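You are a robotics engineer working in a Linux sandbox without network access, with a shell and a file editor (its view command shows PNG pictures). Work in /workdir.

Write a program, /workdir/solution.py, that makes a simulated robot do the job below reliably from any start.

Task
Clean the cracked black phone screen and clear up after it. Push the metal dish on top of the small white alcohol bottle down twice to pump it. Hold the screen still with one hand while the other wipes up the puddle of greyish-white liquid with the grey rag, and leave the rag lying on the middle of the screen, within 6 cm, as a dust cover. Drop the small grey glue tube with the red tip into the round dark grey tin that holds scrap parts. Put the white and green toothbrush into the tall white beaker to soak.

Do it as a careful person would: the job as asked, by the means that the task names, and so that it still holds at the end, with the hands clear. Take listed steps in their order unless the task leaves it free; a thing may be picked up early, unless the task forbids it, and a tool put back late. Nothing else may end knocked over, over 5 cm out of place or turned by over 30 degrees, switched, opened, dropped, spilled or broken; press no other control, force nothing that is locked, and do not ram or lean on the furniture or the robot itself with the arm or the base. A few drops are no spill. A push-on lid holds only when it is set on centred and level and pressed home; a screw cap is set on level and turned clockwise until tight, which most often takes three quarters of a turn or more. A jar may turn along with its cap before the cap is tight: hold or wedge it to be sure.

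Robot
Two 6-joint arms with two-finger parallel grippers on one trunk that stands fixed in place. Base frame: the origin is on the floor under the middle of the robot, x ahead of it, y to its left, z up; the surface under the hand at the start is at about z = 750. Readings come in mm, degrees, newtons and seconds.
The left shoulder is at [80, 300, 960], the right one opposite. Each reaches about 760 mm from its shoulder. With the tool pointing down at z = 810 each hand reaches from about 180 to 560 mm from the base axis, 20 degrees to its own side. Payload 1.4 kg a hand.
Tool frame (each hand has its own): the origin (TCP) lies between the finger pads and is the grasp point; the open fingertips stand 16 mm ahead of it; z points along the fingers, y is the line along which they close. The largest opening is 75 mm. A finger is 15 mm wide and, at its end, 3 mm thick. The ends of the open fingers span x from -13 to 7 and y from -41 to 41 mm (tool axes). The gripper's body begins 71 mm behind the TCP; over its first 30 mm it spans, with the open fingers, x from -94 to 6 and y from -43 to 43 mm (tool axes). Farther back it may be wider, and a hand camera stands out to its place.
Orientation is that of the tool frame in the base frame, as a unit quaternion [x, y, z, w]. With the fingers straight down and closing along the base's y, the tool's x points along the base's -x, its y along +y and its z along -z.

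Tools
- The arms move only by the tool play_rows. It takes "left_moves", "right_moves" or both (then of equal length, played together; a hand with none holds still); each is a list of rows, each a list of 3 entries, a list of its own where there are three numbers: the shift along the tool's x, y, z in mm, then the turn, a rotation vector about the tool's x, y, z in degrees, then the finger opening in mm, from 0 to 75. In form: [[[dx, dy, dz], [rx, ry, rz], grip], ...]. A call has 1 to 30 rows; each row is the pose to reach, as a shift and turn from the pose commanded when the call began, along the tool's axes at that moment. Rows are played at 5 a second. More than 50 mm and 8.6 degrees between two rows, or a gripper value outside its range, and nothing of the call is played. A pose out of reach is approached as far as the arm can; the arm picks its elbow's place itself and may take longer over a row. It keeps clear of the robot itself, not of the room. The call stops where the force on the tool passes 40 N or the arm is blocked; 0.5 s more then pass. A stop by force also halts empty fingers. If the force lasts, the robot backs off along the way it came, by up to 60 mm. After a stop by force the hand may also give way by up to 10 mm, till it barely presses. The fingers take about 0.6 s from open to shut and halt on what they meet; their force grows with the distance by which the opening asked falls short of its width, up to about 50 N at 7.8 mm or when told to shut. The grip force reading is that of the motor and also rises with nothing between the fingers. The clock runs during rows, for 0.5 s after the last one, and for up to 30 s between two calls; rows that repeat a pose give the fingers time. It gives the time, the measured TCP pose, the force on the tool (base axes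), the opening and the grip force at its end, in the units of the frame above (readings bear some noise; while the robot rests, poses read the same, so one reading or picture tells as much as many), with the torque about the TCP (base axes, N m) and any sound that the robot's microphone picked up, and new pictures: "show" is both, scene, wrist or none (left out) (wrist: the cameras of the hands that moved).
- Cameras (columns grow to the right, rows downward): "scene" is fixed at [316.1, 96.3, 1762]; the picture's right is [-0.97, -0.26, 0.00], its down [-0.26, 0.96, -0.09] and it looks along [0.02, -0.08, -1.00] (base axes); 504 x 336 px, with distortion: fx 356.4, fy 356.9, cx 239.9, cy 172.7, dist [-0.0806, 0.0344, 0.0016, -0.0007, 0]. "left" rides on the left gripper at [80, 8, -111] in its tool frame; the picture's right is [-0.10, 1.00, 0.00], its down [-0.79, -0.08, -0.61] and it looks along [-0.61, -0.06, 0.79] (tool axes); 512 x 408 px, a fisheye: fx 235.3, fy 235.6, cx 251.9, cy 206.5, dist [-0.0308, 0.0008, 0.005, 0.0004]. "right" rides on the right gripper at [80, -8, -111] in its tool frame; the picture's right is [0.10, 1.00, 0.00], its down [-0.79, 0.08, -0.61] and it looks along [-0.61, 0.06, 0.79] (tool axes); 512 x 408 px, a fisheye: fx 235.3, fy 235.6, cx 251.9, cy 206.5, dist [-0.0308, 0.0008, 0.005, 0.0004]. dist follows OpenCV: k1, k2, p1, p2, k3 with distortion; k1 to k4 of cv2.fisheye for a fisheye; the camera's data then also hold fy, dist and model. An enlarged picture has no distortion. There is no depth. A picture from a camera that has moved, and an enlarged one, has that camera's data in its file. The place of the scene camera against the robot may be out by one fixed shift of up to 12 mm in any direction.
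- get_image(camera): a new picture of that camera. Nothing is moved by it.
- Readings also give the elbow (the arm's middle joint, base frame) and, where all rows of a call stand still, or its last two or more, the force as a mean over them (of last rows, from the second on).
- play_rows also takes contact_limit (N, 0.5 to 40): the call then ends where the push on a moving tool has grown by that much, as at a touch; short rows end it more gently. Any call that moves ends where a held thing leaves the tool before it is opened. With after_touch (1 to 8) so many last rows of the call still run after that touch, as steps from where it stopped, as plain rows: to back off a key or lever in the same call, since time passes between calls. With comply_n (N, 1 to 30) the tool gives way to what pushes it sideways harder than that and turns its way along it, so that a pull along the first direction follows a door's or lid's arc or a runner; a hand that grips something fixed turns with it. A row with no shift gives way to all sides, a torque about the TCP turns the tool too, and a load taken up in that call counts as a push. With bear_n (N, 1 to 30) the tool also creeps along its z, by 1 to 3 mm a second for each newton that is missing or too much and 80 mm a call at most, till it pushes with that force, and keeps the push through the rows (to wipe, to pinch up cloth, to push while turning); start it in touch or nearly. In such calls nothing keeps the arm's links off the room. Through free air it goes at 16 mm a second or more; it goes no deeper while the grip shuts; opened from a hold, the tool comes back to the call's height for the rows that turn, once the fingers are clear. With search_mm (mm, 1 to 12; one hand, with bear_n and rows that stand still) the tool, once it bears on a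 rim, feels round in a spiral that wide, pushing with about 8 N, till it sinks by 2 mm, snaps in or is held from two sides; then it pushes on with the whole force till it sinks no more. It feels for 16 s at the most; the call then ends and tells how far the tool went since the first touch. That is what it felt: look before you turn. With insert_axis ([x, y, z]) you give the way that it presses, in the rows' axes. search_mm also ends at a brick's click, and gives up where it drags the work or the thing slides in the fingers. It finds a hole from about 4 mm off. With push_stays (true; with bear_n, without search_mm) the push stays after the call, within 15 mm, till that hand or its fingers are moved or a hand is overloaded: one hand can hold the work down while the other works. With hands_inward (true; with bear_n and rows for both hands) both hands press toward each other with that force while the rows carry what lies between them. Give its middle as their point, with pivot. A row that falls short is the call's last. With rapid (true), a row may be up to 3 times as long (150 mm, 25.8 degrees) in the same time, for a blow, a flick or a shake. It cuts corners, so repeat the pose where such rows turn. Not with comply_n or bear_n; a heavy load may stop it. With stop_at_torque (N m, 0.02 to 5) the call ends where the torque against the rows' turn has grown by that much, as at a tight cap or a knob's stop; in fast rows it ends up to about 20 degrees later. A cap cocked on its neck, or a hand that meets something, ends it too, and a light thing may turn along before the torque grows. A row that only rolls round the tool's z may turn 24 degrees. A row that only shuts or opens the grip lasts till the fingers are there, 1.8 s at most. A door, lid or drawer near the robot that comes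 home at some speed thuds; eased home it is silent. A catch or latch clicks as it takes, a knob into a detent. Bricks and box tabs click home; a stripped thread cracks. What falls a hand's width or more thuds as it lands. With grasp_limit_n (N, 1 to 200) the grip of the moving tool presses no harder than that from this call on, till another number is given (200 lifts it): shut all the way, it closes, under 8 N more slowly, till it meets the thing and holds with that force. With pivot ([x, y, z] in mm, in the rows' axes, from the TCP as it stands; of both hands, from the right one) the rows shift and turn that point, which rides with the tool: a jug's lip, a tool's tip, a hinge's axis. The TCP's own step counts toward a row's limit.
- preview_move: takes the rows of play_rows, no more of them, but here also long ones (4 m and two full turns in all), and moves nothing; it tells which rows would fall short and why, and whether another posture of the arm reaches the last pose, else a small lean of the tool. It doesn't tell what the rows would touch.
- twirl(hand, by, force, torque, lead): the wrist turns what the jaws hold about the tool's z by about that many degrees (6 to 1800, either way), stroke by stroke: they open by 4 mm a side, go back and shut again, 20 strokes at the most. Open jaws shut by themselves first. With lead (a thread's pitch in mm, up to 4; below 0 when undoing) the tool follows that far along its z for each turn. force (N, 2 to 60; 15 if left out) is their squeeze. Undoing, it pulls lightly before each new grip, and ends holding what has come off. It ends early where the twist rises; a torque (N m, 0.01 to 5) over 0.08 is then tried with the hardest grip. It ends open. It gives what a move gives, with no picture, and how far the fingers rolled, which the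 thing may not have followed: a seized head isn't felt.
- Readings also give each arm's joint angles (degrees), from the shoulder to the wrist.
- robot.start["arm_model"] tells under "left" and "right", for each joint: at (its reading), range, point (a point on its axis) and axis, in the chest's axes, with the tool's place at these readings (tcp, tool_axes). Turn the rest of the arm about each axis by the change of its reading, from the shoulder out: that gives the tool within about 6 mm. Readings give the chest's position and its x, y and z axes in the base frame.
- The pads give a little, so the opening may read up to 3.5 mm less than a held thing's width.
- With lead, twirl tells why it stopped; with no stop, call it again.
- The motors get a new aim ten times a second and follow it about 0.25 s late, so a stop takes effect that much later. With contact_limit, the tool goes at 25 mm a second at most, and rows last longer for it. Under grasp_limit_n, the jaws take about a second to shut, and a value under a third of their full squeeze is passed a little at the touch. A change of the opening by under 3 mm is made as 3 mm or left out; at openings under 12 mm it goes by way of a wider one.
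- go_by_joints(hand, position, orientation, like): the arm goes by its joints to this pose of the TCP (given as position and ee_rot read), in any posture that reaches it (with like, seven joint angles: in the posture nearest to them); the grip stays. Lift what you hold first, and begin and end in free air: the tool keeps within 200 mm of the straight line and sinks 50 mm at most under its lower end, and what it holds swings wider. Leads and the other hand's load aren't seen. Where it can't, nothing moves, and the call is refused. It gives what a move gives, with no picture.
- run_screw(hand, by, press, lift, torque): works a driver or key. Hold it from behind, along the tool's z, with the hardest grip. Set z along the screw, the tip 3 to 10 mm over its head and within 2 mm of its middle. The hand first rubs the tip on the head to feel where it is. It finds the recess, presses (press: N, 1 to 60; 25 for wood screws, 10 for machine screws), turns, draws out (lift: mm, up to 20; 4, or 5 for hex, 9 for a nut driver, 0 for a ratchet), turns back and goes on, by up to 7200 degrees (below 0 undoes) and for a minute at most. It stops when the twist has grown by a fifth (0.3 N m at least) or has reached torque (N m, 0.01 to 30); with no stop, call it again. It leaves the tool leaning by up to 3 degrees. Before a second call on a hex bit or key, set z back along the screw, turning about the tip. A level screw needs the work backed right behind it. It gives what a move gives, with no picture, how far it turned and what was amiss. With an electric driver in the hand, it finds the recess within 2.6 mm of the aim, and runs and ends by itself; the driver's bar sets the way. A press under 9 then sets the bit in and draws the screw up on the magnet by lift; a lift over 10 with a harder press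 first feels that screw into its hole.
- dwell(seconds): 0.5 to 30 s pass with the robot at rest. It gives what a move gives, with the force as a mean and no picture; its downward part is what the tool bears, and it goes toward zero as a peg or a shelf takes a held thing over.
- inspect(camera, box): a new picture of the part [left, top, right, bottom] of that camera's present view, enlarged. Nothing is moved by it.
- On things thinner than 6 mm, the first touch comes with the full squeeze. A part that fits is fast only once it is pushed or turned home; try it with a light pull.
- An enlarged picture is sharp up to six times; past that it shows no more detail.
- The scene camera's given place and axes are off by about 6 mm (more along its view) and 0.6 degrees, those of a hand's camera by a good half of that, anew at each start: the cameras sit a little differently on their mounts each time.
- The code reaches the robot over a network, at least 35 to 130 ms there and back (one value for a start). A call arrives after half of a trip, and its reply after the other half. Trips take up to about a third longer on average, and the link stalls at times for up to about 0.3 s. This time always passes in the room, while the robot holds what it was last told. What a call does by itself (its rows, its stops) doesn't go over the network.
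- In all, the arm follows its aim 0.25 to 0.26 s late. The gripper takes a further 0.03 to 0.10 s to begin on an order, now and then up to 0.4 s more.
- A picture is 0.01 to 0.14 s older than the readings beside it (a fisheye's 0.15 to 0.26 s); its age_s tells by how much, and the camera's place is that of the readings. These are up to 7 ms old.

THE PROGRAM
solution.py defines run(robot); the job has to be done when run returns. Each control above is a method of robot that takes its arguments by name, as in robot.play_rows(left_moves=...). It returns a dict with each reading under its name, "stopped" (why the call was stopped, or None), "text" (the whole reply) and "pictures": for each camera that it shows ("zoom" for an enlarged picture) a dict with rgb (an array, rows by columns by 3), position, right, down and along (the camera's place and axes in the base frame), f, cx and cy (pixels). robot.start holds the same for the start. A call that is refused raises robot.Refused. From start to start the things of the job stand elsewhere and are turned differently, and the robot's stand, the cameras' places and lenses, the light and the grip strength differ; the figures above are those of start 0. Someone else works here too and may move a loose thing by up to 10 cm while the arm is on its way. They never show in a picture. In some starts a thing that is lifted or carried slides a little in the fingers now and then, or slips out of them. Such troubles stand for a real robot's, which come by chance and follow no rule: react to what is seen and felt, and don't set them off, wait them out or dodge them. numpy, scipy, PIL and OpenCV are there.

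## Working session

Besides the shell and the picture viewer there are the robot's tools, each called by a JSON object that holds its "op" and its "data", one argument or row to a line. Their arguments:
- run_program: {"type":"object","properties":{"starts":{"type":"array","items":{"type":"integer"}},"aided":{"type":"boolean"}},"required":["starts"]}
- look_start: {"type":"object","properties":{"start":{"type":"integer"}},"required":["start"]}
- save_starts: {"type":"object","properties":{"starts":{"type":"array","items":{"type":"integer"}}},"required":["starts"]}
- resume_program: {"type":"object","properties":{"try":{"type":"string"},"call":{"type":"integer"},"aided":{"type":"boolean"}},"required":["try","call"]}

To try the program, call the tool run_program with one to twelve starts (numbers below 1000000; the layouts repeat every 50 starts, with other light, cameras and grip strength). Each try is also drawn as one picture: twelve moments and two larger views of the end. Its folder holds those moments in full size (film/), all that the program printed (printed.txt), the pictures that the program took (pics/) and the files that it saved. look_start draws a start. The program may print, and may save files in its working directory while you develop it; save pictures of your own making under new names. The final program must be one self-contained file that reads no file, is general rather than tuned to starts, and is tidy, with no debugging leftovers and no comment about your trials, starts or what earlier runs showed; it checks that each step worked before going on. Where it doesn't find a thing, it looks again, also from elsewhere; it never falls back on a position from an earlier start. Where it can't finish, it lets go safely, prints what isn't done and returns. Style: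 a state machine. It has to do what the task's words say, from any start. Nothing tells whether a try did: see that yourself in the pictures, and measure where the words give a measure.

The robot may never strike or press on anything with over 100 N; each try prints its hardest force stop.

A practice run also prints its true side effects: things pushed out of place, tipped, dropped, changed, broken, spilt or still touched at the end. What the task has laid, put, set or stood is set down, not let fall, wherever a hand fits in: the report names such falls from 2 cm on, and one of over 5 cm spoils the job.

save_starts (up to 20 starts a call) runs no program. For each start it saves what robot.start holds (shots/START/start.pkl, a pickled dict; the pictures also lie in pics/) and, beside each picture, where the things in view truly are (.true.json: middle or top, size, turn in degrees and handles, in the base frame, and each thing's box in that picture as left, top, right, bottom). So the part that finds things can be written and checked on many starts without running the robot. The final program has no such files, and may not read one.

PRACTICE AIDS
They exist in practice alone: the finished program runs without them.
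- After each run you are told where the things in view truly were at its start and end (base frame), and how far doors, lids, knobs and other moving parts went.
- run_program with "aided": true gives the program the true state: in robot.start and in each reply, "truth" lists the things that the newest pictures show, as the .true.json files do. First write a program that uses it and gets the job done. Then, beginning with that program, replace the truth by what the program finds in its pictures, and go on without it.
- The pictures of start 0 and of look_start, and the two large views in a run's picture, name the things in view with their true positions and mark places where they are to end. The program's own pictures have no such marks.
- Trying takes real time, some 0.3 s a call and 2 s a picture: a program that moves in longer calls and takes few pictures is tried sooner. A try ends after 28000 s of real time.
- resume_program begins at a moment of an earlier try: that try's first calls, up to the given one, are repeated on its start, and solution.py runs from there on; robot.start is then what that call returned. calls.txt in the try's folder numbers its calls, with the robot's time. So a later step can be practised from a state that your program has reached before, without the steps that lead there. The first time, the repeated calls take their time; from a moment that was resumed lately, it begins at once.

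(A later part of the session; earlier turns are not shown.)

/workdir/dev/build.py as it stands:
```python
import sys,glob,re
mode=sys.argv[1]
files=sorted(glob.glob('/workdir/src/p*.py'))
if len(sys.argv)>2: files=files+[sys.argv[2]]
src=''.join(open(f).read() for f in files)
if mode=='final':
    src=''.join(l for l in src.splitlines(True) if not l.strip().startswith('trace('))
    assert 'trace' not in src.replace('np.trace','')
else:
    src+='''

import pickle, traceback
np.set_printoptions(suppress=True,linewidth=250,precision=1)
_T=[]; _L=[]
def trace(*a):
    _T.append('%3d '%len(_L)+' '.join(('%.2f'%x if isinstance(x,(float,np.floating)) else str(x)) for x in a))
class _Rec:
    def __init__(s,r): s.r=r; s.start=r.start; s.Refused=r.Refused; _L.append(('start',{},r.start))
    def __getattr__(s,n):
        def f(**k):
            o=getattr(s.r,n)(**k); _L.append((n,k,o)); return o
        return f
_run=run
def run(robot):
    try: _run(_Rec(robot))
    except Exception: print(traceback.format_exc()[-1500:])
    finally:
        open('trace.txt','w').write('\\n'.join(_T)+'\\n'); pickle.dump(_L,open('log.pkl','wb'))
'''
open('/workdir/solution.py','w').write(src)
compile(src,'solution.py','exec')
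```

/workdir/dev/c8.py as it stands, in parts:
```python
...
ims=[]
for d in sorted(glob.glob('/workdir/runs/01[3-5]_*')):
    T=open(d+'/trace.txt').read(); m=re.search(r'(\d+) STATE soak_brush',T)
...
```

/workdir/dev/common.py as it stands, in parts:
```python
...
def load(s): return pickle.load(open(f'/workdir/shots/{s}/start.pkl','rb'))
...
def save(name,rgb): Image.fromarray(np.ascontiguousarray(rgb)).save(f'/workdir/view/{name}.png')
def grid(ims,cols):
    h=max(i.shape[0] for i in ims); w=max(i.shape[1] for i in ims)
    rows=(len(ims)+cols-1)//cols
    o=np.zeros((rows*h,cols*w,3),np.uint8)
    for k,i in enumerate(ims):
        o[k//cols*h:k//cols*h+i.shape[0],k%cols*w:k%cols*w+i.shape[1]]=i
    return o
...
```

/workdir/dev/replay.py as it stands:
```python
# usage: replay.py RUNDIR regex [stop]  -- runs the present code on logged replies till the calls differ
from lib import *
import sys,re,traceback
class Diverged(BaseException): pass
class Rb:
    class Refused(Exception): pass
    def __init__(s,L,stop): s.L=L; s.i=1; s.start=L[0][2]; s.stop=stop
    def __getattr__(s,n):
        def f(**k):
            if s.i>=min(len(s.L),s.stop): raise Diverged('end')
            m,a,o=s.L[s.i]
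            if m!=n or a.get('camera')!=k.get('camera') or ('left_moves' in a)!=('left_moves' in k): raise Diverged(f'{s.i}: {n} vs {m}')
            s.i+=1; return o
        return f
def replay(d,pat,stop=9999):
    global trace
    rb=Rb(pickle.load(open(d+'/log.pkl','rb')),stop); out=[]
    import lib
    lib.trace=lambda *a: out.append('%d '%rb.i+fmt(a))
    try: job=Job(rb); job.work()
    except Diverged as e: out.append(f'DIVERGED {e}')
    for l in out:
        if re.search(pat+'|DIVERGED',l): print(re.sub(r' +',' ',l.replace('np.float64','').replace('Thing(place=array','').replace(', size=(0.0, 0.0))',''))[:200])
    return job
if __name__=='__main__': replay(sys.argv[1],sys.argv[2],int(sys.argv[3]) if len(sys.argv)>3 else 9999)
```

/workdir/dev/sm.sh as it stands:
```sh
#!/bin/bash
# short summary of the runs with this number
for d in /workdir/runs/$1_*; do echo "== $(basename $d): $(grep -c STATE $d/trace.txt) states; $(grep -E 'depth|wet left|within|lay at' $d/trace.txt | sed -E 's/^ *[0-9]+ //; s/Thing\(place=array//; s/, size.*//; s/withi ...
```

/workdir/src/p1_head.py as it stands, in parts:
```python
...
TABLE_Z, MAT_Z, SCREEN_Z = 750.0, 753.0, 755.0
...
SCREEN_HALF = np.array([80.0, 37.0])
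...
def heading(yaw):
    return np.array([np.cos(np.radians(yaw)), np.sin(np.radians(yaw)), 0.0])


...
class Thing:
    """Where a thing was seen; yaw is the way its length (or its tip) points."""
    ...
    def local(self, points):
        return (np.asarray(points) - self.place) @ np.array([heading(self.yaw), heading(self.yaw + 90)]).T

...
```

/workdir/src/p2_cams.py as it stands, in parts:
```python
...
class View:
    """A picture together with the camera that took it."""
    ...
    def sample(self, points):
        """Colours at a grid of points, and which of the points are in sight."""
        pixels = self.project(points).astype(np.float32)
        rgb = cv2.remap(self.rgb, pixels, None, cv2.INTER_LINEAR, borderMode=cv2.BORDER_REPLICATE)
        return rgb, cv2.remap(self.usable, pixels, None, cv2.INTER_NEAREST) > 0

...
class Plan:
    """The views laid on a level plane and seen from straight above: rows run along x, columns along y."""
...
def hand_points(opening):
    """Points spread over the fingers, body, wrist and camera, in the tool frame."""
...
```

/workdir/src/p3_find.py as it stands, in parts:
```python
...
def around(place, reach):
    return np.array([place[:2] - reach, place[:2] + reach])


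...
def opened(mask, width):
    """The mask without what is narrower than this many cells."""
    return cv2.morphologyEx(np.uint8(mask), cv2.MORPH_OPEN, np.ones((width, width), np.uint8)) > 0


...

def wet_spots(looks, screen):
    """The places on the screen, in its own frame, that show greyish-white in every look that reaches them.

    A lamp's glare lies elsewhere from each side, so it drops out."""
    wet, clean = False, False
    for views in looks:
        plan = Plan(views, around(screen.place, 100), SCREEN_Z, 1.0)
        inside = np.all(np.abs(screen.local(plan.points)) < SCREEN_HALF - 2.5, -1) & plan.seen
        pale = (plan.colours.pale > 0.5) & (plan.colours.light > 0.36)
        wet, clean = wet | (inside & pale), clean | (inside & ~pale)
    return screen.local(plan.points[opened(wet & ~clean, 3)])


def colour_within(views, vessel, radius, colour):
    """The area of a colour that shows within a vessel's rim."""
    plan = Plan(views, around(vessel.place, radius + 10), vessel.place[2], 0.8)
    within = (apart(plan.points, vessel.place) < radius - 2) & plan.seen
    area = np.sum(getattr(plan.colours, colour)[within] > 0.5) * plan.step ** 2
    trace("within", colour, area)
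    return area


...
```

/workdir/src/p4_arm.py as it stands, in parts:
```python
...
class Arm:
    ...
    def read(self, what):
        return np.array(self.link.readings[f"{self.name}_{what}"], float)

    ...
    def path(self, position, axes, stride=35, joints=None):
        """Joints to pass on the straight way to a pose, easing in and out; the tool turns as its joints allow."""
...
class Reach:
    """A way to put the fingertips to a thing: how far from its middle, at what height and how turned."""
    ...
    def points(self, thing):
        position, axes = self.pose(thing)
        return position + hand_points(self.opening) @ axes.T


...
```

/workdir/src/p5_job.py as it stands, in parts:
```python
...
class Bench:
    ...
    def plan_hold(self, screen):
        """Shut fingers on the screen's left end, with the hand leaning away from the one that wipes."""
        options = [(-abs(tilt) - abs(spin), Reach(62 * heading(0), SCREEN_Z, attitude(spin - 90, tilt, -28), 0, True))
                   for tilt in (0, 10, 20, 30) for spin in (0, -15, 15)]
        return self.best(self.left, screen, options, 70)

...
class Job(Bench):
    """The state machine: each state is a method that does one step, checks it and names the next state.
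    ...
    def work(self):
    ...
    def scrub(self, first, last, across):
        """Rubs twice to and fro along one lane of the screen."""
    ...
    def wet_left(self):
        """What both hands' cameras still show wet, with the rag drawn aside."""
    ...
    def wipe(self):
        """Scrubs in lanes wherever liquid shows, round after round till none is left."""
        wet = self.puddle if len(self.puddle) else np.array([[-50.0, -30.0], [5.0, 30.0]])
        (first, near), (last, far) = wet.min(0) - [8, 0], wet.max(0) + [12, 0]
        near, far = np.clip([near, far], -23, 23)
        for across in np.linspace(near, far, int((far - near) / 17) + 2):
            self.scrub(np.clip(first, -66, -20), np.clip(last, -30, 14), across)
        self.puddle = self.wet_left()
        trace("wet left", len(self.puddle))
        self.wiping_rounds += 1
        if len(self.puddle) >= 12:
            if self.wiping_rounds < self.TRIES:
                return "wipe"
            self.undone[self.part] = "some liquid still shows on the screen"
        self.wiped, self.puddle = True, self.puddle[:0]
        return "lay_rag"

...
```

View /workdir/view/g1.png

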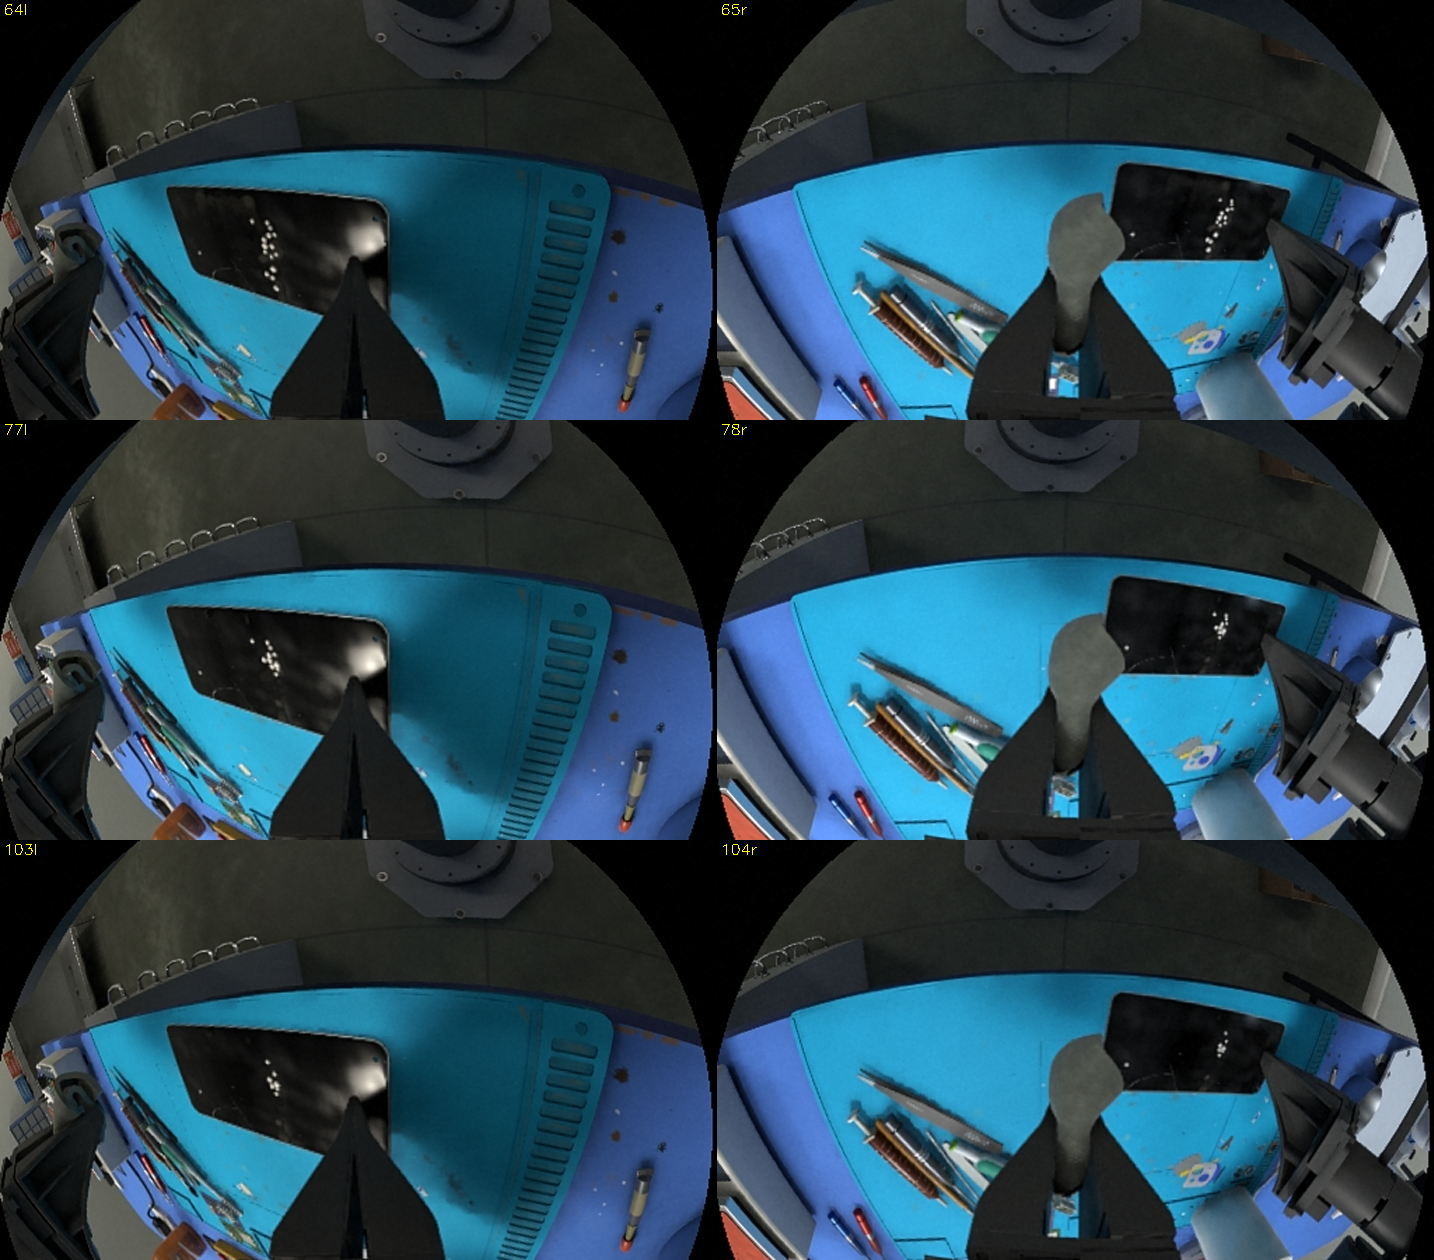

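```bash
cd /workdir/dev; cat lib.py; cat > wet.py <<'EOF'
# rectified screen at the start and at each wet_left
from lib import *
import lib, sys, glob, pickle
from replay import Rb, Diverged
def go(d):
    rb=Rb(pickle.load(open(d+'/log.pkl','rb')),9999); ims=[]
    lib.trace=lambda *a: None
    old=lib.wet_spots
    def ws(looks,screen):
        row=[]
        for views in looks:
            a,b=np.meshgrid(np.arange(45,-45,-0.5),np.arange(-90,90,0.5),indexing='ij')
            pts=screen.place+b[...,None]*heading(screen.yaw)+a[...,None]*heading(screen.yaw+90)
            im=np.zeros(pts.shape,np.uint8)
            for v in views:
                rgb,seen=v.sample(pts); im[seen]=rgb[seen]
            row.append(im)
        w=old(looks,screen)
        for im in row[:1]:
            for x in (-40,-20,0,20,40): cv2.line(im,(int((x+90)*2),0),(int((x+90)*2),10),(255,255,0))
        ims.extend(row); return w
    lib.wet_spots=ws
    class J(Job):
        def lay_rag(s): raise Diverged('x')
    try: J(rb).work()
    except Diverged as e: pass
    lib.wet_spots=old
    if len(ims)>3: ims=[ims[0]]+ims[-2:]
    while len(ims)<3: ims.append(np.zeros_like(ims[0]))
    cv2.putText(ims[0],d.split('/')[-1],(3,175),0,.45,(255,255,0),1)
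    return ims
if __name__=='__main__':
    from multiprocessing import Pool
    ds=sorted(sum([glob.glob('/workdir/runs/'+p) for p in sys.argv[1:]],[]))
    with Pool(6) as p: R=p.map(go,ds)
    save('g1',grid(sum(R,[]),3))
EOF
nproc; time python3 wet.py '016_*'
```

```text
from common import *
import glob
TR=[]
def trace(*a): TR.append(a)
for f in sorted(glob.glob('/workdir/src/p*.py')): exec(compile(open(f).read(),f,'exec'))
np.set_printoptions(suppress=True,linewidth=220,precision=1)
def fmt(a): return ' '.join(('%.2f'%x if isinstance(x,(float,np.floating)) else str(x)) for x in a)
2
real	0m53.972s
user	1m38.483s
sys	0m3.791s
```

View /workdir/view/g1.png

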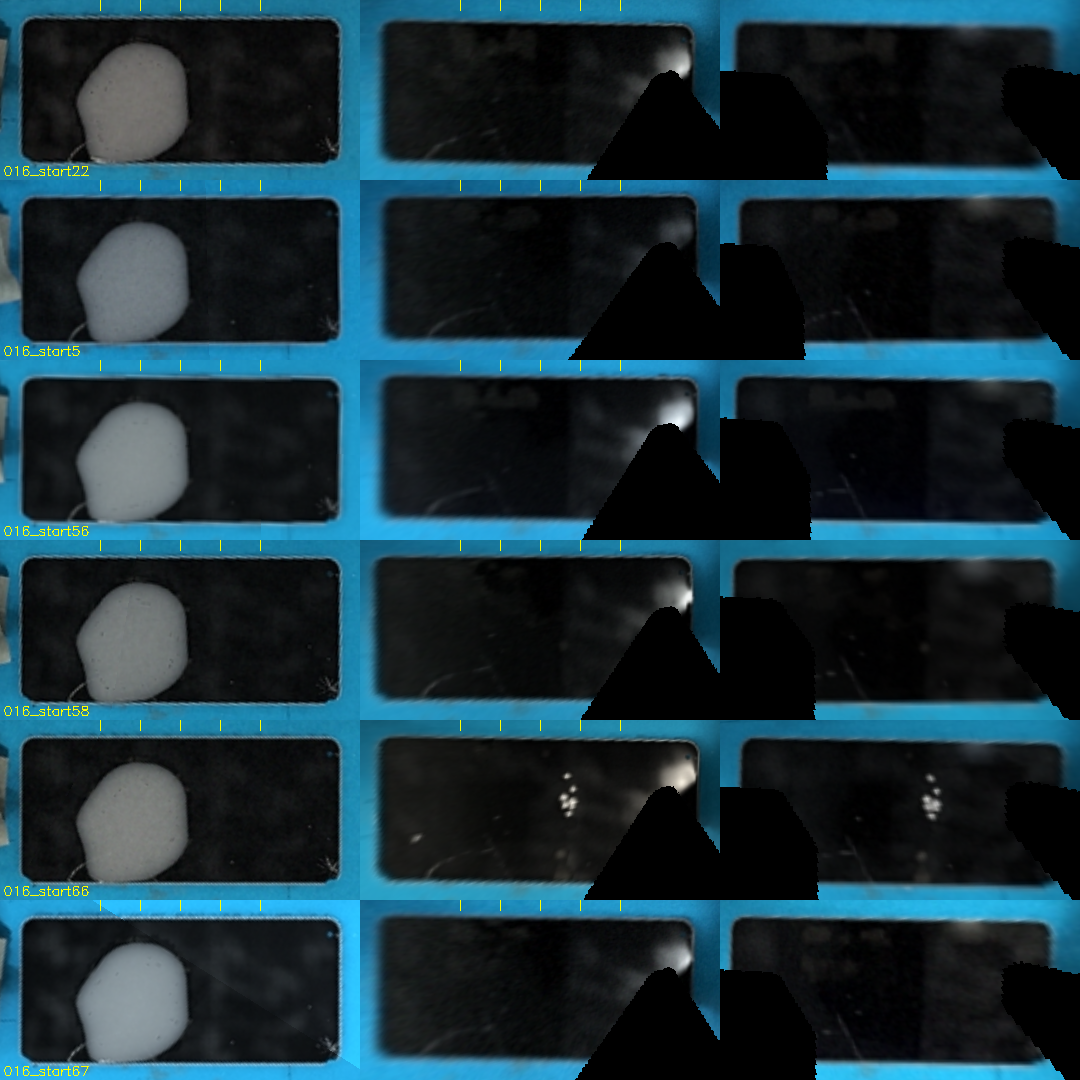

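```bash
cd /workdir/dev; cat > wet2.py <<'EOF'
from lib import *
import lib, sys, glob, pickle, copy
from replay import Rb, Diverged
def go(d):
    rb=Rb(pickle.load(open(d+'/log.pkl','rb')),9999); out=[]
    lib.trace=lambda *a: None
    old=lib.wet_spots
    def ws(looks,screen):
        out.append((d.split('/')[-1],[[dict(v.__dict__) for v in views] for views in copy.deepcopy(looks)],(screen.place,screen.yaw))); return old(looks,screen)
    lib.wet_spots=ws
    class J(Job):
        def lay_rag(s): raise Diverged('x')
    try: J(rb).work()
    except Diverged as e: pass
    lib.wet_spots=old
    return out
if __name__=='__main__':
    from multiprocessing import Pool
    ds=sorted(sum([glob.glob('/workdir/runs/'+p) for p in sys.argv[1:]],[]))
    with Pool(2) as p: R=p.map(go,ds)
    pickle.dump(sum(R,[]),open('wet.pkl','wb')); print([len(r) for r in R])
EOF
time python3 wet2.py '01[3-6]_*'
```

```text
[1, 1, 1, 2, 2, 2, 2, 2, 2, 2, 2, 2, 2, 2, 2, 2, 2, 2, 2, 2, 5, 2]
real	3m17.342s
user	5m47.882s
sys	0m7.261s
```

```bash
cd /workdir/dev; python3 - <<'EOF'
import re
p='/workdir/src/p3_find.py'; s=open(p).read()
old=s[s.index('def wet_spots'):s.index('def colour_within')]
new='''def wet_spots(looks, screen, least_width):
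    """The places on the screen, in its own frame, that show greyish-white in every look that reaches them.

    A lamp's glare lies elsewhere from each side, so it drops out."""
    wet, clean = False, False
    for views in looks:
        plan = Plan(views, around(screen.place, 100), SCREEN_Z, 1.0)
        inside = np.all(np.abs(screen.local(plan.points)) < SCREEN_HALF - 2.5, -1) & plan.seen
        inside &= ~ndimage.binary_dilation(opened(plan.colours.ground > 0.5, 3), iterations=4)
        pale = opened(inside & (plan.colours.pale > 0.5) & (plan.colours.light > 0.36), least_width)
        wet, clean = wet | pale, clean | (inside & ~ndimage.binary_dilation(pale, iterations=2))
    return screen.local(plan.points[wet & ~clean])


'''
open(p,'w').write(s.replace(old,new))
EOF
cat > wet3.py <<'EOF'
from lib import *
W=pickle.load(open('wet.pkl','rb'))
def mk(d):
    v=View.__new__(View); v.__dict__.update(d); return v
for name,looks,(pl,yaw) in W:
    looks=[[mk(d) for d in vs] for vs in looks]; sc=Thing(pl,yaw)
    if len(looks)==1:
        w=wet_spots(looks,sc,3); print(name,'puddle',len(w),w.min(0),w.max(0),end=' | ' if '013_start13' not in name else '\n')
    else:
        r=[wet_spots(looks,sc,k) for k in (1,2)]; r=[w[w[:,0]<35] for w in r]
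        print([len(w) for w in r], r[0][::max(1,len(r[0])//3)][:4].round().tolist())
EOF
python3 wet3.py
```

```text
013_start1 puddle 2486 [-50.9 -32.8] [ 2.7 23.1] | 013_start13 puddle 2541 [-51.8 -32.3] [ 3.8 23.9]
013_start4 puddle 2515 [-50.9 -33.1] [ 2.9 23. ] | 013_start5 puddle 2494 [-50.8 -32.9] [ 2.8 23.2] | [0, 0] []
014_start13 puddle 2534 [-51.8 -32.3] [ 3.7 23.9] | [0, 0] []
014_start15 puddle 2477 [-50.9 -32.7] [ 2.8 23.1] | [0, 0] []
014_start22 puddle 2495 [-50.9 -33. ] [ 2.8 23. ] | [0, 0] []
014_start25 puddle 2523 [-50.9 -32.9] [ 2.8 23.1] | [0, 0] []
014_start56 puddle 2482 [-50.9 -32.7] [ 3. 23.] | [0, 0] []
014_start57 puddle 2494 [-50.9 -32.9] [ 2.8 23.1] | [0, 0] []
015_start56 puddle 2482 [-50.9 -32.7] [ 3. 23.] | [0, 0] []
015_start58 puddle 2496 [-50.9 -32.9] [ 2.9 23.1] | [0, 0] []
015_start61 puddle 2499 [-50.9 -32.8] [ 2.9 23. ] | [0, 0] []
015_start64 puddle 2512 [-50.9 -33. ] [ 2.8 23. ] | [0, 0] []
015_start66 puddle 2509 [-50.9 -32.9] [ 2.8 23.1] | [1, 0] [[-47.0, -24.0]]
015_start67 puddle 2477 [-50.9 -32.6] [ 2.7 23.1] | [0, 0] []
016_start22 puddle 2495 [-50.9 -33. ] [ 2.8 23. ] | [0, 0] []
016_start5 puddle 2493 [-50.8 -32.9] [ 2.8 23.2] | [0, 0] []
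016_start56 puddle 2482 [-50.9 -32.7] [ 3. 23.] | [0, 0] []
016_start58 puddle 2496 [-50.9 -32.9] [ 2.9 23.1] | [0, 0] []
016_start66 puddle 2509 [-50.9 -32.9] [ 2.8 23.1] | [295, 290] [[3.0, 19.0], [12.0, 5.0], [-61.0, -14.0], [9.0, -29.0]]
[192, 187] [[2.0, 18.0], [18.0, 10.0], [17.0, 4.0]]
[117, 112] [[13.0, 19.0], [13.0, 6.0], [16.0, 2.0]]
[116, 114] [[13.0, 19.0], [11.0, 6.0], [13.0, 2.0], [-63.0, -15.0]]
016_start67 puddle 2477 [-50.9 -32.6] [ 2.7 23.1] | [0, 0] []
```

```bash
cd /workdir/dev; for d in /workdir/runs/01[4-6]_*; do echo -n "$(basename $d) "; awk '/STATE take_rag/{f=1} /STATE hold_screen/{f=0} f' $d/trace.txt | grep -E "spot rag|best|grasp_limit" | tail -4 | sed -E 's/np.float64//g; s/Thing\(place=array//; s/(\.[0-9])[0-9]{3,}/\1/g; s/  +/ /g; s/ *[0-9]+ spot rag [^y]*yaw=/ yaw/; s/ *[0-9]+ best/ best/; s/\(array\(\[0., 0., 0.\]\), 62, array//; s/ *[0-9]+ play.* w / w /; s/ None.*//' | tr '\n' ' '; echo; done
```

```text
014_start13  best 14.99 ([ 22.9, 39. , 101. , 38.4, 89.2, 19.6]))  yaw(-174.8), size=((59.8), (43.6)))  yaw(-174.1), size=((61.6), (43.0)))  w 8.20 
014_start15  best 15.00 ([ 15. , 37.2, 104.6, 38. , 88.7, 14.4]))  yaw(-176.3), size=((60.5), (44.0)))  yaw(-176.5), size=((61.6), (43.3)))  w 8.60 
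014_start22  best 14.99 ([ 28.5, 26.1, 124.3, 31.8, 89.1, 32.6]))  yaw(-177.5), size=((60.5), (44.2)))  yaw(-175.7), size=((61.9), (42.5)))  w 8.70 
014_start25  best 14.97 ([ 26.1, 31.7, 113.6, 33.1, 89.8, 21. ]))  yaw(-172.5), size=((58.7), (42.8)))  yaw(-172.6), size=((59.7), (42.5)))  w 8.70 
014_start56  best 14.98 ([ 22.1, 20. , 132.6, 25.1, 89.5, 18. ]))  yaw(-178.0), size=((59.1), (43.4)))  yaw(-177.6), size=((60.2), (43.0)))  w 8.20 
014_start57  best 14.98 ([ 24.7, 34.1, 110.4, 37.6, 88.5, 24.4]))  yaw(-174.2), size=((60.3), (44.1)))  yaw(-174.4), size=((61.4), (43.4)))  w 8.40 
015_start56  best 14.98 ([ 22.1, 20. , 132.6, 25.1, 89.5, 18. ]))  yaw(-178.4), size=((59.0), (43.3)))  yaw(-176.6), size=((60.1), (42.8)))  w 8.20 
015_start58  best 14.94 ([ 32.3, 23.8, 126.6, 27.5, 91. , 24.4]))  yaw(-172.5), size=((60.2), (43.8)))  yaw(-172.2), size=((61.7), (43.6)))  w 8.70 
015_start61  best 14.98 ([ 19.6, 27. , 121.3, 27.9, 92.3, 17.7]))  yaw(-173.8), size=((59.9), (43.9)))  yaw(-172.8), size=((61.4), (43.6)))  w 8.50 
015_start64  best 15.00 ([ 32.8, 35.6, 106.7, 36.2, 90.7, 33.4]))  yaw(-173.0), size=((60.1), (43.8)))  yaw(-174.4), size=((61.3), (43.3)))  w 8.40 
015_start66  best 14.96 ([ 38.8, 29.8, 117.5, 33. , 89.5, 31.4]))  yaw(-176.0), size=((60.3), (43.9)))  yaw(-174.3), size=((61.0), (43.6)))  w 8.40 
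015_start67  best 14.99 ([ 20. , 22.6, 130. , 29.2, 88.8, 20.7]))  yaw(-175.0), size=((61.3), (44.4)))  yaw(-176.3), size=((61.8), (43.7)))  w 8.20 
016_start22  best 14.99 ([ 28.6, 26.1, 124.3, 31.8, 89.2, 32.6]))  yaw(-177.3), size=((60.4), (44.1)))  yaw(-175.9), size=((62.1), (42.8)))  w 8.70 
016_start5  best 14.84 ([ 36.4, 31.5, 115. , 35.6, 86.9, 26.9]))  yaw(-173.9), size=((60.4), (43.6)))  yaw(-173.7), size=((62.4), (43.0)))  w 8.30 
016_start56  best 14.98 ([ 22.1, 20. , 132.6, 25. , 89.5, 18. ]))  yaw(-179.1), size=((59.1), (42.8)))  yaw(-176.3), size=((60.0), (42.5)))  w 8.20 
016_start58  best 8.87 ([ 36.5, 24.2, 126. , 27.4, 90.8, -1.5]))  yaw(-166.2), size=((60.3), (43.7)))  yaw(-166.6), size=((61.6), (43.2)))  w 8.70 
016_start66  best 3.05 ([ 44.7, 31.1, 115.1, 34.3, 89.9, -7.6]))  yaw(-165.5), size=((60.2), (43.7)))  yaw(-162.4), size=((61.3), (43.4)))  w 10.10 
016_start67  best 14.99 ([ 20. , 22.7, 129.6, 29.6, 88.9, 20.7]))  yaw(-175.3), size=((60.9), (44.0)))  yaw(-174.8), size=((61.8), (43.8)))  w 8.50 
```

```bash
cd /workdir/dev; cat > body.py <<'EOF'
from lib import *
rows=[]
for d in sorted(glob.glob('/workdir/runs/01[2-6]_*')):
    if not os.path.exists(d+'/log.pkl'): continue
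    L=pickle.load(open(d+'/log.pkl','rb'))
    best={}
    for i,(n,k,o) in enumerate(L):
        if n!='play_rows': continue
        a='left' if 'left_moves' in k else 'right'
        p=np.array(o[a+'_position']); R=Rotation.from_quat(o[a+'_ee_rot']).as_matrix()
        pts=p+hand_points(0)@R.T; j=pts[:,0].argmin()
        if a not in best or pts[j,0]<best[a][0][0]: best[a]=(pts[j],i+1)
        if o['stopped'] or 'short' in o['text'] or 'body' in o['text']: print('   !!',d[-12:],i+1,a,pts[j],o['stopped'],[l for l in o['text'].split('\n') if 'short' in l or 'body' in l or 'itself' in l][:1])
    print(d[-12:],best)
EOF
python3 body.py | cut -c1-330
```

```text
   !! s/012_start1 117 right [ 302.7 -327.2  883.2] stopped in row 6 (right hand): the force on the tool passed its limit at 42 N (the readings are from after the stop); the commanded pose is now the measured one []
   !! s/012_start1 131 right [ 306.1 -239.   938.6] stopped in row 2 (right hand): the force on the tool passed its limit at 40 N (the readings are from after the stop); the commanded pose is now the measured one []
   !! s/012_start1 144 right [ 306.  -326.8  881.1] stopped in row 6 (right hand): the force on the tool passed its limit at 40 N (the readings are from after the stop); the commanded pose is now the measured one []
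   !! s/012_start1 158 right [ 306.2 -326.   882.3] stopped in row 2 (right hand): the force on the tool passed its limit at 40 N (the readings are from after the stop); the commanded pose is now the measured one []
s/012_start1 {'left': (array([ 134.2,  341.9, 1129.6]), 86), 'right': (array([ 127.7, -334.9, 1134.5]), 65)}
/012_start10 {'left': (array([ 134. ,  305.3, 1126.4]), 95), 'right': (array([ 133.1, -347.8, 1136.2]), 74)}
/012_start12 {'left': (array([ 136.1,  304.1, 1130.5]), 2), 'right': (array([ 136.1, -304.4, 1132.6]), 3)}
   !! s/012_start2 121 right [ 286.7 -231.4  935.6] stopped in row 5 (right hand): the force on the tool passed its limit at 42 N (the readings are from after the stop); the commanded pose is now the measured one []
   !! s/012_start2 136 right [ 285.9 -231.5  934.8] stopped in row 6 (right hand): the force on the tool passed its limit at 40 N (the readings are from after the stop); the commanded pose is now the measured one []
   !! s/012_start2 148 right [ 290.8 -230.9  932.7] stopped in row 6 (right hand): the force on the tool passed its limit at 40 N (the readings are from after the stop); the commanded pose is now the measured one []
   !! s/012_start2 163 right [ 286.3 -230.9  935.2] stopped in row 6 (right hand): the force on the tool passed its limit at 40 N (the readings are from after the stop); the commanded pose is now the measured one []
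s/012_start2 {'left': (array([ 123.3,  334.3, 1127.4]), 89), 'right': (array([ 122.7, -308.2, 1130.4]), 67)}
   !! s/012_start3 119 right [ 281.6 -319.8  871.4] stopped in row 6 (right hand): the force on the tool passed its limit at 42 N (the readings are from after the stop); the commanded pose is now the measured one []
   !! s/012_start3 135 right [ 283.6 -325.5  866.5] stopped in row 5 (right hand): the force on the tool passed its limit at 40 N (the readings are from after the stop); the commanded pose is now the measured one []
   !! s/012_start3 151 right [ 285.2 -323.9  865.8] stopped in row 6 (right hand): the force on the tool passed its limit at 40 N (the readings are from after the stop); the commanded pose is now the measured one []
   !! s/012_start3 167 right [ 286.5 -322.6  866.6] stopped in row 7 (right hand): the force on the tool passed its limit at 41 N (the readings are from after the stop); the commanded pose is now the measured one []
s/012_start3 {'left': (array([ 132.6,  349.1, 1128.3]), 85), 'right': (array([ 125. , -339.1, 1131.4]), 65)}
s/012_start9 {'left': (array([ 136. ,  304.6, 1132.4]), 2), 'right': (array([ 135.8, -346.9, 1131.6]), 3)}
s/013_start1 {'left': (array([ 134.1,  303.6, 1132.2]), 2), 'right': (array([ 130.1, -337.2, 1137.5]), 67)}
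   !! /013_start13 19 left [560.7  87.4 899.6] stopped in row 4 (left hand): the arm was blocked; the commanded pose is now the measured one []
   !! /013_start13 38 left [564.1 120.3 877.4] stopped in row 6 (left hand): the arm was blocked (hand on something outside); the commanded pose is now the measured one []
/013_start13 {'left': (array([ 135.7,  304.7, 1131.7]), 2), 'right': (array([ 136.4, -304.6, 1131.2]), 3)}
s/013_start4 {'left': (array([ 115.5,  316.1, 1126.9]), 91), 'right': (array([ 124.2, -338.8, 1131. ]), 70)}
s/013_start5 {'left': (array([ 122.6,  307. , 1127.1]), 95), 'right': (array([ 130. , -342.1, 1128.2]), 143)}
   !! /014_start13 24 left [559.  114.6 911.3] stopped in row 3 (left hand): the arm was blocked; the commanded pose is now the measured one []
/014_start13 {'left': (array([ 136.2,  345.7, 1132.2]), 2), 'right': (array([ 135.9, -305.9, 1130.7]), 3)}
/014_start15 {'left': (array([ 126. ,  353.6, 1134.4]), 90), 'right': (array([ 124.7, -304.7, 1134.3]), 135)}
/014_start22 {'left': (array([ 134.7,  346.3, 1131.9]), 2), 'right': (array([ 135.6, -305.1, 1130.9]), 3)}
/014_start25 {'left': (array([ 135.1,  305.9, 1130.3]), 93), 'right': (array([ 125.3, -351.3, 1136.2]), 72)}
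/014_start56 {'left': (array([ 126.9,  317.8, 1126.7]), 131), 'right': (array([ 137.6, -305.2, 1131.9]), 3)}
/014_start57 {'left': (array([ 131.3,  340.4, 1130.5]), 99), 'right': (array([ 128.1, -339.3, 1135.1]), 74)}
/015_start56 {'left': (array([ 125.9,  319. , 1128.2]), 91), 'right': (array([ 137.3, -304.4, 1133. ]), 3)}
/015_start58 {'left': (array([ 135.7,  303.4, 1131.7]), 2), 'right': (array([ 135.6, -304.2, 1132.2]), 3)}
/015_start61 {'left': (array([ 124.6,  349.4, 1129.6]), 91), 'right': (array([ 116.9, -332.4, 1128.8]), 70)}
/015_start64 {'left': (array([ 128.7,  346.5, 1128.8]), 92), 'right': (array([ 125.7, -340.9, 1135.1]), 69)}
   !! /015_start66 77 left [150.8 183.  869.9] None ["left hand out of reach, approached as far as the arm can: row 5 (row 5: the arm would meet the robot's body; short by 8.0 mm and 0.0 degrees)"]
   !! /015_start66 79 left [150.7 182.9 869.9] None ["left hand out of reach, approached as far as the arm can: row 2 (row 2: the arm would meet the robot's body; short by 5.0 mm and 0.0 degrees)"]
   !! /015_start66 80 left [150.7 183.  869.9] None ["left hand out of reach, approached as far as the arm can: row 2 (row 2: the arm would meet the robot's body; short by 5.0 mm and 0.0 degrees)"]
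   !! /015_start66 103 left [152.4 182.  870.8] None ["left hand out of reach, approached as far as the arm can: row 5 (row 5: the arm would meet the robot's body; short by 8.0 mm and 0.0 degrees)"]
   !! /015_start66 105 left [152.5 182.  869.3] None ["left hand out of reach, approached as far as the arm can: row 2 (row 2: the arm would meet the robot's body; short by 5.0 mm and 0.0 degrees)"]
   !! /015_start66 106 left [152.4 182.  869.3] None ["left hand out of reach, approached as far as the arm can: row 2 (row 2: the arm would meet the robot's body; short by 5.0 mm and 0.0 degrees)"]
   !! /015_start66 129 left [151.2 181.1 870.6] None ["left hand out of reach, approached as far as the arm can: row 5 (row 5: the arm would meet the robot's body; short by 8.0 mm and 0.0 degrees)"]
   !! /015_start66 131 left [151.2 180.8 869. ] None ["left hand out of reach, approached as far as the arm can: row 2 (row 2: the arm would meet the robot's body; short by 4.0 mm and 0.0 degrees)"]
   !! /015_start66 132 left [151.2 180.8 869. ] None ["left hand out of reach, approached as far as the arm can: row 2 (row 2: the arm would meet the robot's body; short by 5.0 mm and 0.0 degrees)"]
   !! /015_start66 155 left [151.1 182.4 869.7] None ["left hand out of reach, approached as far as the arm can: row 5 (row 5: the arm would meet the robot's body; short by 8.0 mm and 0.0 degrees)"]
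   !! /015_start66 157 left [151.  182.5 869.6] None ["left hand out of reach, approached as far as the arm can: row 2 (row 2: the arm would meet the robot's body; short by 5.0 mm and 0.0 degrees)"]
   !! /015_start66 158 left [151.  182.5 869.6] None ["left hand out of reach, approached as far as the arm can: row 2 (row 2: the arm would meet the robot's body; short by 5.0 mm and 0.0 degrees)"]
/015_start66 {'left': (array([ 137.2,  304.4, 1131.4]), 2), 'right': (array([ 136.7, -346. , 1131.9]), 3)}
/015_start67 {'left': (array([ 131.6,  352.9, 1129.6]), 92), 'right': (array([ 134.4, -332. , 1131.1]), 70)}
/016_start22 {'left': (array([ 134.9,  304.3, 1131.9]), 2), 'right': (array([ 135.7, -305.3, 1130.6]), 3)}
s/016_start5 {'left': (array([ 125.8,  305. , 1127.4]), 93), 'right': (array([ 128.9, -337. , 1133.8]), 70)}
/016_start56 {'left': (array([ 126. ,  318.9, 1128.8]), 91), 'right': (array([ 136.6, -305.5, 1132.3]), 3)}
/016_start58 {'left': (array([ 136.8,  344.9, 1131.3]), 2), 'right': (array([ 135.6, -304.2, 1132.2]), 3)}
/016_start66 {'left': (array([ 136.5,  304.2, 1131.7]), 2), 'right': (array([ 136.9, -345.9, 1131.6]), 3)}
/016_start67 {'left': (array([ 132.9,  353.9, 1129.8]), 93), 'right': (array([ 134. , -330.5, 1131.7]), 70)}
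```

```bash
cd /workdir/dev; python3 - <<'EOF'
p='/workdir/src/p3_find.py'; s=open(p).read()
s=s.replace('def wet_spots(looks, screen, least_width):','def wet_spots(looks, screen):').replace('0.36), least_width)','0.36), 2)')
open(p,'w').write(s)
p='/workdir/src/p5_job.py'; s=open(p).read()
old=s[s.index('        """Scrubs in lanes wherever'):s.index('        self.puddle = self.wet_left()')]
new='''        """Scrubs in lanes wherever liquid shows, round after round till none is left.

        The rag is set down at the wetter end, since it trails in a stroke and pushes the last drops ahead of it."""
        wet = self.puddle if len(self.puddle) else np.array([[-50.0, -30.0], [5.0, 30.0]])
        low, high = np.percentile(wet, [1, 99], axis=0)
        ends = np.clip(low[0] - 8, -66, -25), np.clip(high[0] + 10, -20, 22)
        near, far = np.clip([low[1], high[1]], -23, 23)
        for across in np.linspace(near, far, int((far - near) / 17) + 2):
            self.scrub(*(ends if np.median(wet[:, 0]) < -10 else ends[::-1]), across)
'''
s=s.replace(old,new).replace('Reach(62 * heading(0), SCREEN_Z','Reach(64 * heading(0), SCREEN_Z').replace("if len(self.puddle) >= 12:","if len(self.puddle) >= 8:")
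open(p,'w').write(s)
EOF
sed -i 's/wet_spots(looks,sc,3)/wet_spots(looks,sc)/; s/wet_spots(looks,sc,k)/wet_spots(looks,sc)/; s/w.min(0),w.max(0)/np.percentile(w,[0,1,99,100],axis=0).ravel()/' wet3.py; python3 wet3.py | head -8
cat > only_wipe.py <<'EOF'

Job.PARTS = {k: v for k, v in Job.PARTS.items() if k in ("survey", "pump", "take_rag")}
EOF
python3 build.py dev only_wipe.py
```

```text
013_start1 puddle 2486 [-49.8 -33.8 -47.8 -32.9   2.8  20.4   3.8  22.1] | 013_start13 puddle 2545 [-50.7 -33.3 -48.3 -32.3   3.9  21.   75.7  23. ]
013_start4 puddle 2517 [-49.9 -34.  -48.  -33.1   2.8  20.5   3.9  22.1] | 013_start5 puddle 2496 [-49.8 -33.8 -47.6 -32.6   2.9  20.8   4.6  22.2] | [0, 0] []
014_start13 puddle 2540 [-50.7 -33.2 -48.4 -32.1   3.8  21.   75.6  23. ] | [0, 0] []
014_start15 puddle 2479 [-49.8 -33.7 -47.8 -32.7   2.8  20.3   3.8  22.1] | [0, 0] []
014_start22 puddle 2495 [-49.8 -33.9 -47.8 -33.    2.8  20.3   3.9  22. ] | [0, 0] []
014_start25 puddle 2523 [-49.9 -33.9 -47.9 -33.    2.8  20.6   3.9  22.1] | [0, 0] []
014_start56 puddle 2482 [-49.8 -33.6 -47.8 -32.4   2.9  20.5   4.1  22. ] | [0, 0] []
014_start57 puddle 2494 [-49.9 -33.9 -47.9 -32.9   2.8  20.5   3.9  22.1] | [0, 0] []
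```

{"op": "run_program", "data": {
  "starts": [66]
}}

```text
start 66: the program ran to its end; ended at 149 s after 73 calls; force stops 0; side effects: none; picture: runs/017_start66/film.png
truly, at the start (base frame, mm): alcohol dish middle [625.0, 125.0, 843.0], slid to -0.0 (shut 0.0, open 7.0); grey cleaning rag middle [283.0, -99.0, 767.0], its own corners [[252.0, -85.0, 762.0], [267.0, -73.0, 756.0], [258.0, -84.0, 756.0], [260.0, -99.0, 755.0]], 30% lying open; cracked phone screen middle [297.0, 13.0, 754.0], turned -93.0 degrees; small glue tube middle [330.0, 216.0, 754.0], turned -164.0 degrees; scrap tin middle [350.0, 285.0, 768.0], turned -90.0 degrees; cleaning brush middle [408.0, -124.0, 761.0], turned 45.0 degrees; waste water beaker middle [515.0, 120.0, 811.0], turned -90.0 degrees; dead camera module middle [358.0, 285.0, 757.0], turned -70.0 degrees; dead camera module middle [350.0, 302.0, 757.0], turned -90.0 degrees; dead camera module middle [350.0, 268.0, 757.0], turned -50.0 degrees; heat switch middle [300.0, -375.0, 811.0], turned to -9.0 degrees (shut -9.0, open 9.0); flux syringe middle [380.0, -217.0, 759.0], turned 26.0 degrees; star precision screwdriver middle [500.0, -295.0, 755.0], turned -6.0 degrees; double wipe sachet middle [438.0, 231.0, 751.0], turned -74.0 degrees; flip phone lid middle [496.0, 282.0, 764.0], turned to -0.0 degrees (shut 0.0, open 160.0); flat precision screwdriver middle [505.0, -322.0, 755.0], turned 3.0 degrees
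truly, at the end (base frame, mm): alcohol dish middle [627.0, 123.0, 843.0], slid to -0.0 (shut 0.0, open 7.0); grey cleaning rag middle [275.0, 5.0, 762.0], its own corners [[229.0, -17.0, 756.0], [238.0, -6.0, 776.0], [286.0, 51.0, 758.0], [272.0, 46.0, 757.0]], 55% lying open; cracked phone screen middle [300.0, 12.0, 754.0], turned -94.0 degrees; small glue tube middle [330.0, 216.0, 754.0], turned -164.0 degrees; scrap tin middle [350.0, 285.0, 768.0], turned -90.0 degrees; cleaning brush middle [408.0, -124.0, 761.0], turned 45.0 degrees; waste water beaker middle [515.0, 120.0, 811.0], turned -90.0 degrees; side key middle [399.0, 77.0, 754.0], turned -90.0 degrees; sensor flex board middle [415.0, 156.0, 755.0], turned -90.0 degrees; steel opening pick middle [424.0, 39.0, 753.0], turned -90.0 degrees; polyimide tape strip middle [432.0, 46.0, 754.0], turned -90.0 degrees; camera lens cover middle [440.0, 59.0, 755.0], turned -90.0 degrees; plastic opening pick middle [447.0, 72.0, 754.0], turned -5.0 degrees; vibration motor middle [452.0, 119.0, 754.0], turned -90.0 degrees; jewelled lens ring middle [450.0, 137.0, 754.0], turned -90.0 degrees; silicone repair mat middle [397.0, -49.0, 753.0], turned -90.0 degrees
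truly, parts that move: alcohol dish slides from 0 (shut) to 7 (open) mm: -0 at the start, -0 to 7 on the way, -0 at the end; heat switch turns from -9 (shut) to 9 (open) degrees: -9 at the start, -9 to -9 on the way, -9 at the end; flip phone lid turns from 0 (shut) to 160 (open) degrees: -0 at the start, -0 to -0 on the way, -0 at the end; vacuum switch turns from -9 (shut) to 9 (open) degrees: -9 at the start, -9 to -9 on the way, -9 at the end; tweezer leaf turns from 0 (shut) to 3 (open) degrees: -0 at the start, -0 to -0 on the way, -0 at the end; microscope head slides from 0 (shut) to 30 (open) mm: 30 at the start, 30 to 30 on the way, 30 at the end; focus knob turns from 0 (shut) to 270 (open) degrees: 269.8 at the start, 269.8 to 269.8 on the way, 269.8 at the end; temperature dial turns from 0 (shut) to 270 (open) degrees: -0 at the start, -0 to -0 on the way, -0 at the end
The job is done.
```

```bash
cd /workdir/dev; ./sm.sh 017; python3 wet.py '017_*'
```

```text
== 017_start66: 13 states; depth 9 4;depth 9 5;wet left 0;
```

View /workdir/view/g1.png

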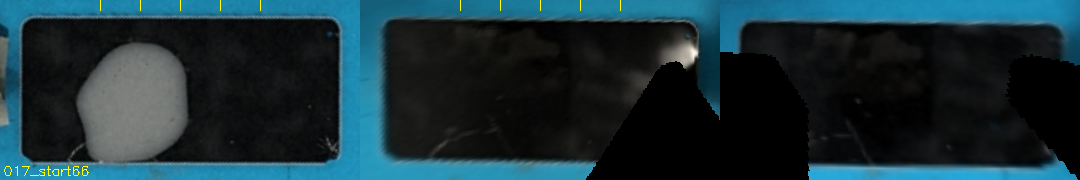

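```bash
cd /workdir/dev; sed -n '1,3p;60,68p' /workdir/runs/016_start66/calls.txt | cut -c1-150
cat > mkresume.py <<'EOF'
# usage: mkresume.py TRY N [extra.py] : dev build that rebuilds its state from the first N logged calls
import sys,subprocess
t,n=sys.argv[1],int(sys.argv[2])
extra=open(sys.argv[3]).read() if len(sys.argv)>3 else ''
open('_res.py','w').write(extra+f'''
class _Resumed:
    def __init__(s,r):
        import pickle
        s.r=r; s.L=pickle.load(open('/workdir/runs/{t}/log.pkl','rb'))[:{n}+1]; s.i=1; s.start=s.L[0][2]; s.Refused=r.Refused
    def __getattr__(s,name):
        def f(**k):
            if s.i<len(s.L):
                assert s.L[s.i][0]==name,(s.i,name); s.i+=1; return s.L[s.i-1][2]
            return getattr(s.r,name)(**k)
        return f
''')
subprocess.run(['python3','build.py','dev','_res.py'])
s=open('/workdir/solution.py').read().replace('_run(_Rec(robot))','_run(_Rec(_Resumed(robot)))')
open('/workdir/solution.py','w').write(s)
EOF
python3 mkresume.py 016_start66 64 only_wipe.py
```

```text
1 3.3 s play_rows
2 6.5 s play_rows
3 6.5 s get_image
60 123.0 s play_rows
61 124.5 s play_rows
62 126.7 s play_rows
63 126.8 s get_image
64 127.1 s get_image
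65 129.8 s play_rows
66 131.6 s play_rows
67 133.0 s play_rows
68 139.2 s play_rows
```

{"op": "resume_program", "data": {
  "try": "016_start66",
  "call": 64
}}

```text
start 66: the program ran to its end; ended at 247 s after 45 calls; force stops 0; side effects: none; picture: runs/018_start66/film.png
truly, at the start (base frame, mm): alcohol dish middle [625.0, 125.0, 843.0], slid to -0.0 (shut 0.0, open 7.0); grey cleaning rag middle [283.0, -99.0, 767.0], its own corners [[252.0, -85.0, 762.0], [267.0, -73.0, 756.0], [258.0, -84.0, 756.0], [260.0, -99.0, 755.0]], 30% lying open; cracked phone screen middle [297.0, 13.0, 754.0], turned -93.0 degrees; small glue tube middle [330.0, 216.0, 754.0], turned -164.0 degrees; scrap tin middle [350.0, 285.0, 768.0], turned -90.0 degrees; cleaning brush middle [408.0, -124.0, 761.0], turned 45.0 degrees; waste water beaker middle [515.0, 120.0, 811.0], turned -90.0 degrees; dead camera module middle [358.0, 285.0, 757.0], turned -70.0 degrees; dead camera module middle [350.0, 302.0, 757.0], turned -90.0 degrees; dead camera module middle [350.0, 268.0, 757.0], turned -50.0 degrees; heat switch middle [300.0, -375.0, 811.0], turned to -9.0 degrees (shut -9.0, open 9.0); flux syringe middle [380.0, -217.0, 759.0], turned 26.0 degrees; star precision screwdriver middle [500.0, -295.0, 755.0], turned -6.0 degrees; double wipe sachet middle [438.0, 231.0, 751.0], turned -74.0 degrees; flip phone lid middle [496.0, 282.0, 764.0], turned to -0.0 degrees (shut 0.0, open 160.0); flat precision screwdriver middle [505.0, -322.0, 755.0], turned 3.0 degrees
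truly, at the end (base frame, mm): alcohol dish middle [626.0, 124.0, 843.0], slid to -0.0 (shut 0.0, open 7.0); grey cleaning rag middle [274.0, 3.0, 762.0], its own corners [[227.0, -19.0, 754.0], [235.0, -7.0, 772.0], [286.0, 49.0, 759.0], [272.0, 43.0, 757.0]], 55% lying open; cracked phone screen middle [298.0, 13.0, 754.0], turned -94.0 degrees; small glue tube middle [330.0, 216.0, 754.0], turned -164.0 degrees; scrap tin middle [350.0, 285.0, 768.0], turned -90.0 degrees; cleaning brush middle [408.0, -124.0, 761.0], turned 45.0 degrees; waste water beaker middle [515.0, 120.0, 811.0], turned -90.0 degrees; side key middle [399.0, 77.0, 754.0], turned -90.0 degrees; steel opening pick middle [424.0, 39.0, 753.0], turned -90.0 degrees; sensor flex board middle [415.0, 156.0, 755.0], turned -90.0 degrees; camera lens cover middle [440.0, 59.0, 755.0], turned -90.0 degrees; plastic opening pick middle [447.0, 73.0, 754.0], turned -5.0 degrees; vibration motor middle [452.0, 120.0, 754.0], turned -90.0 degrees; jewelled lens ring middle [450.0, 137.0, 754.0], turned -90.0 degrees; silicone repair mat middle [397.0, -48.0, 753.0], turned -90.0 degrees; sim card middle [406.0, -48.0, 753.0], turned -90.0 degrees
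truly, parts that move: alcohol dish slides from 0 (shut) to 7 (open) mm: -0 at the start, -0 to 7 on the way, -0 at the end; heat switch turns from -9 (shut) to 9 (open) degrees: -9 at the start, -9 to -9 on the way, -9 at the end; flip phone lid turns from 0 (shut) to 160 (open) degrees: -0 at the start, -0 to -0 on the way, -0 at the end; vacuum switch turns from -9 (shut) to 9 (open) degrees: -9 at the start, -9 to -9 on the way, -9 at the end; tweezer leaf turns from 0 (shut) to 3 (open) degrees: -0 at the start, -0 to -0 on the way, -0 at the end; microscope head slides from 0 (shut) to 30 (open) mm: 30 at the start, 30 to 30 on the way, 30 at the end; focus knob turns from 0 (shut) to 270 (open) degrees: 269.8 at the start, 269.8 to 269.8 on the way, 269.8 at the end; temperature dial turns from 0 (shut) to 270 (open) degrees: -0 at the start, -0 to -0 on the way, -0 at the end
The job is done.
```

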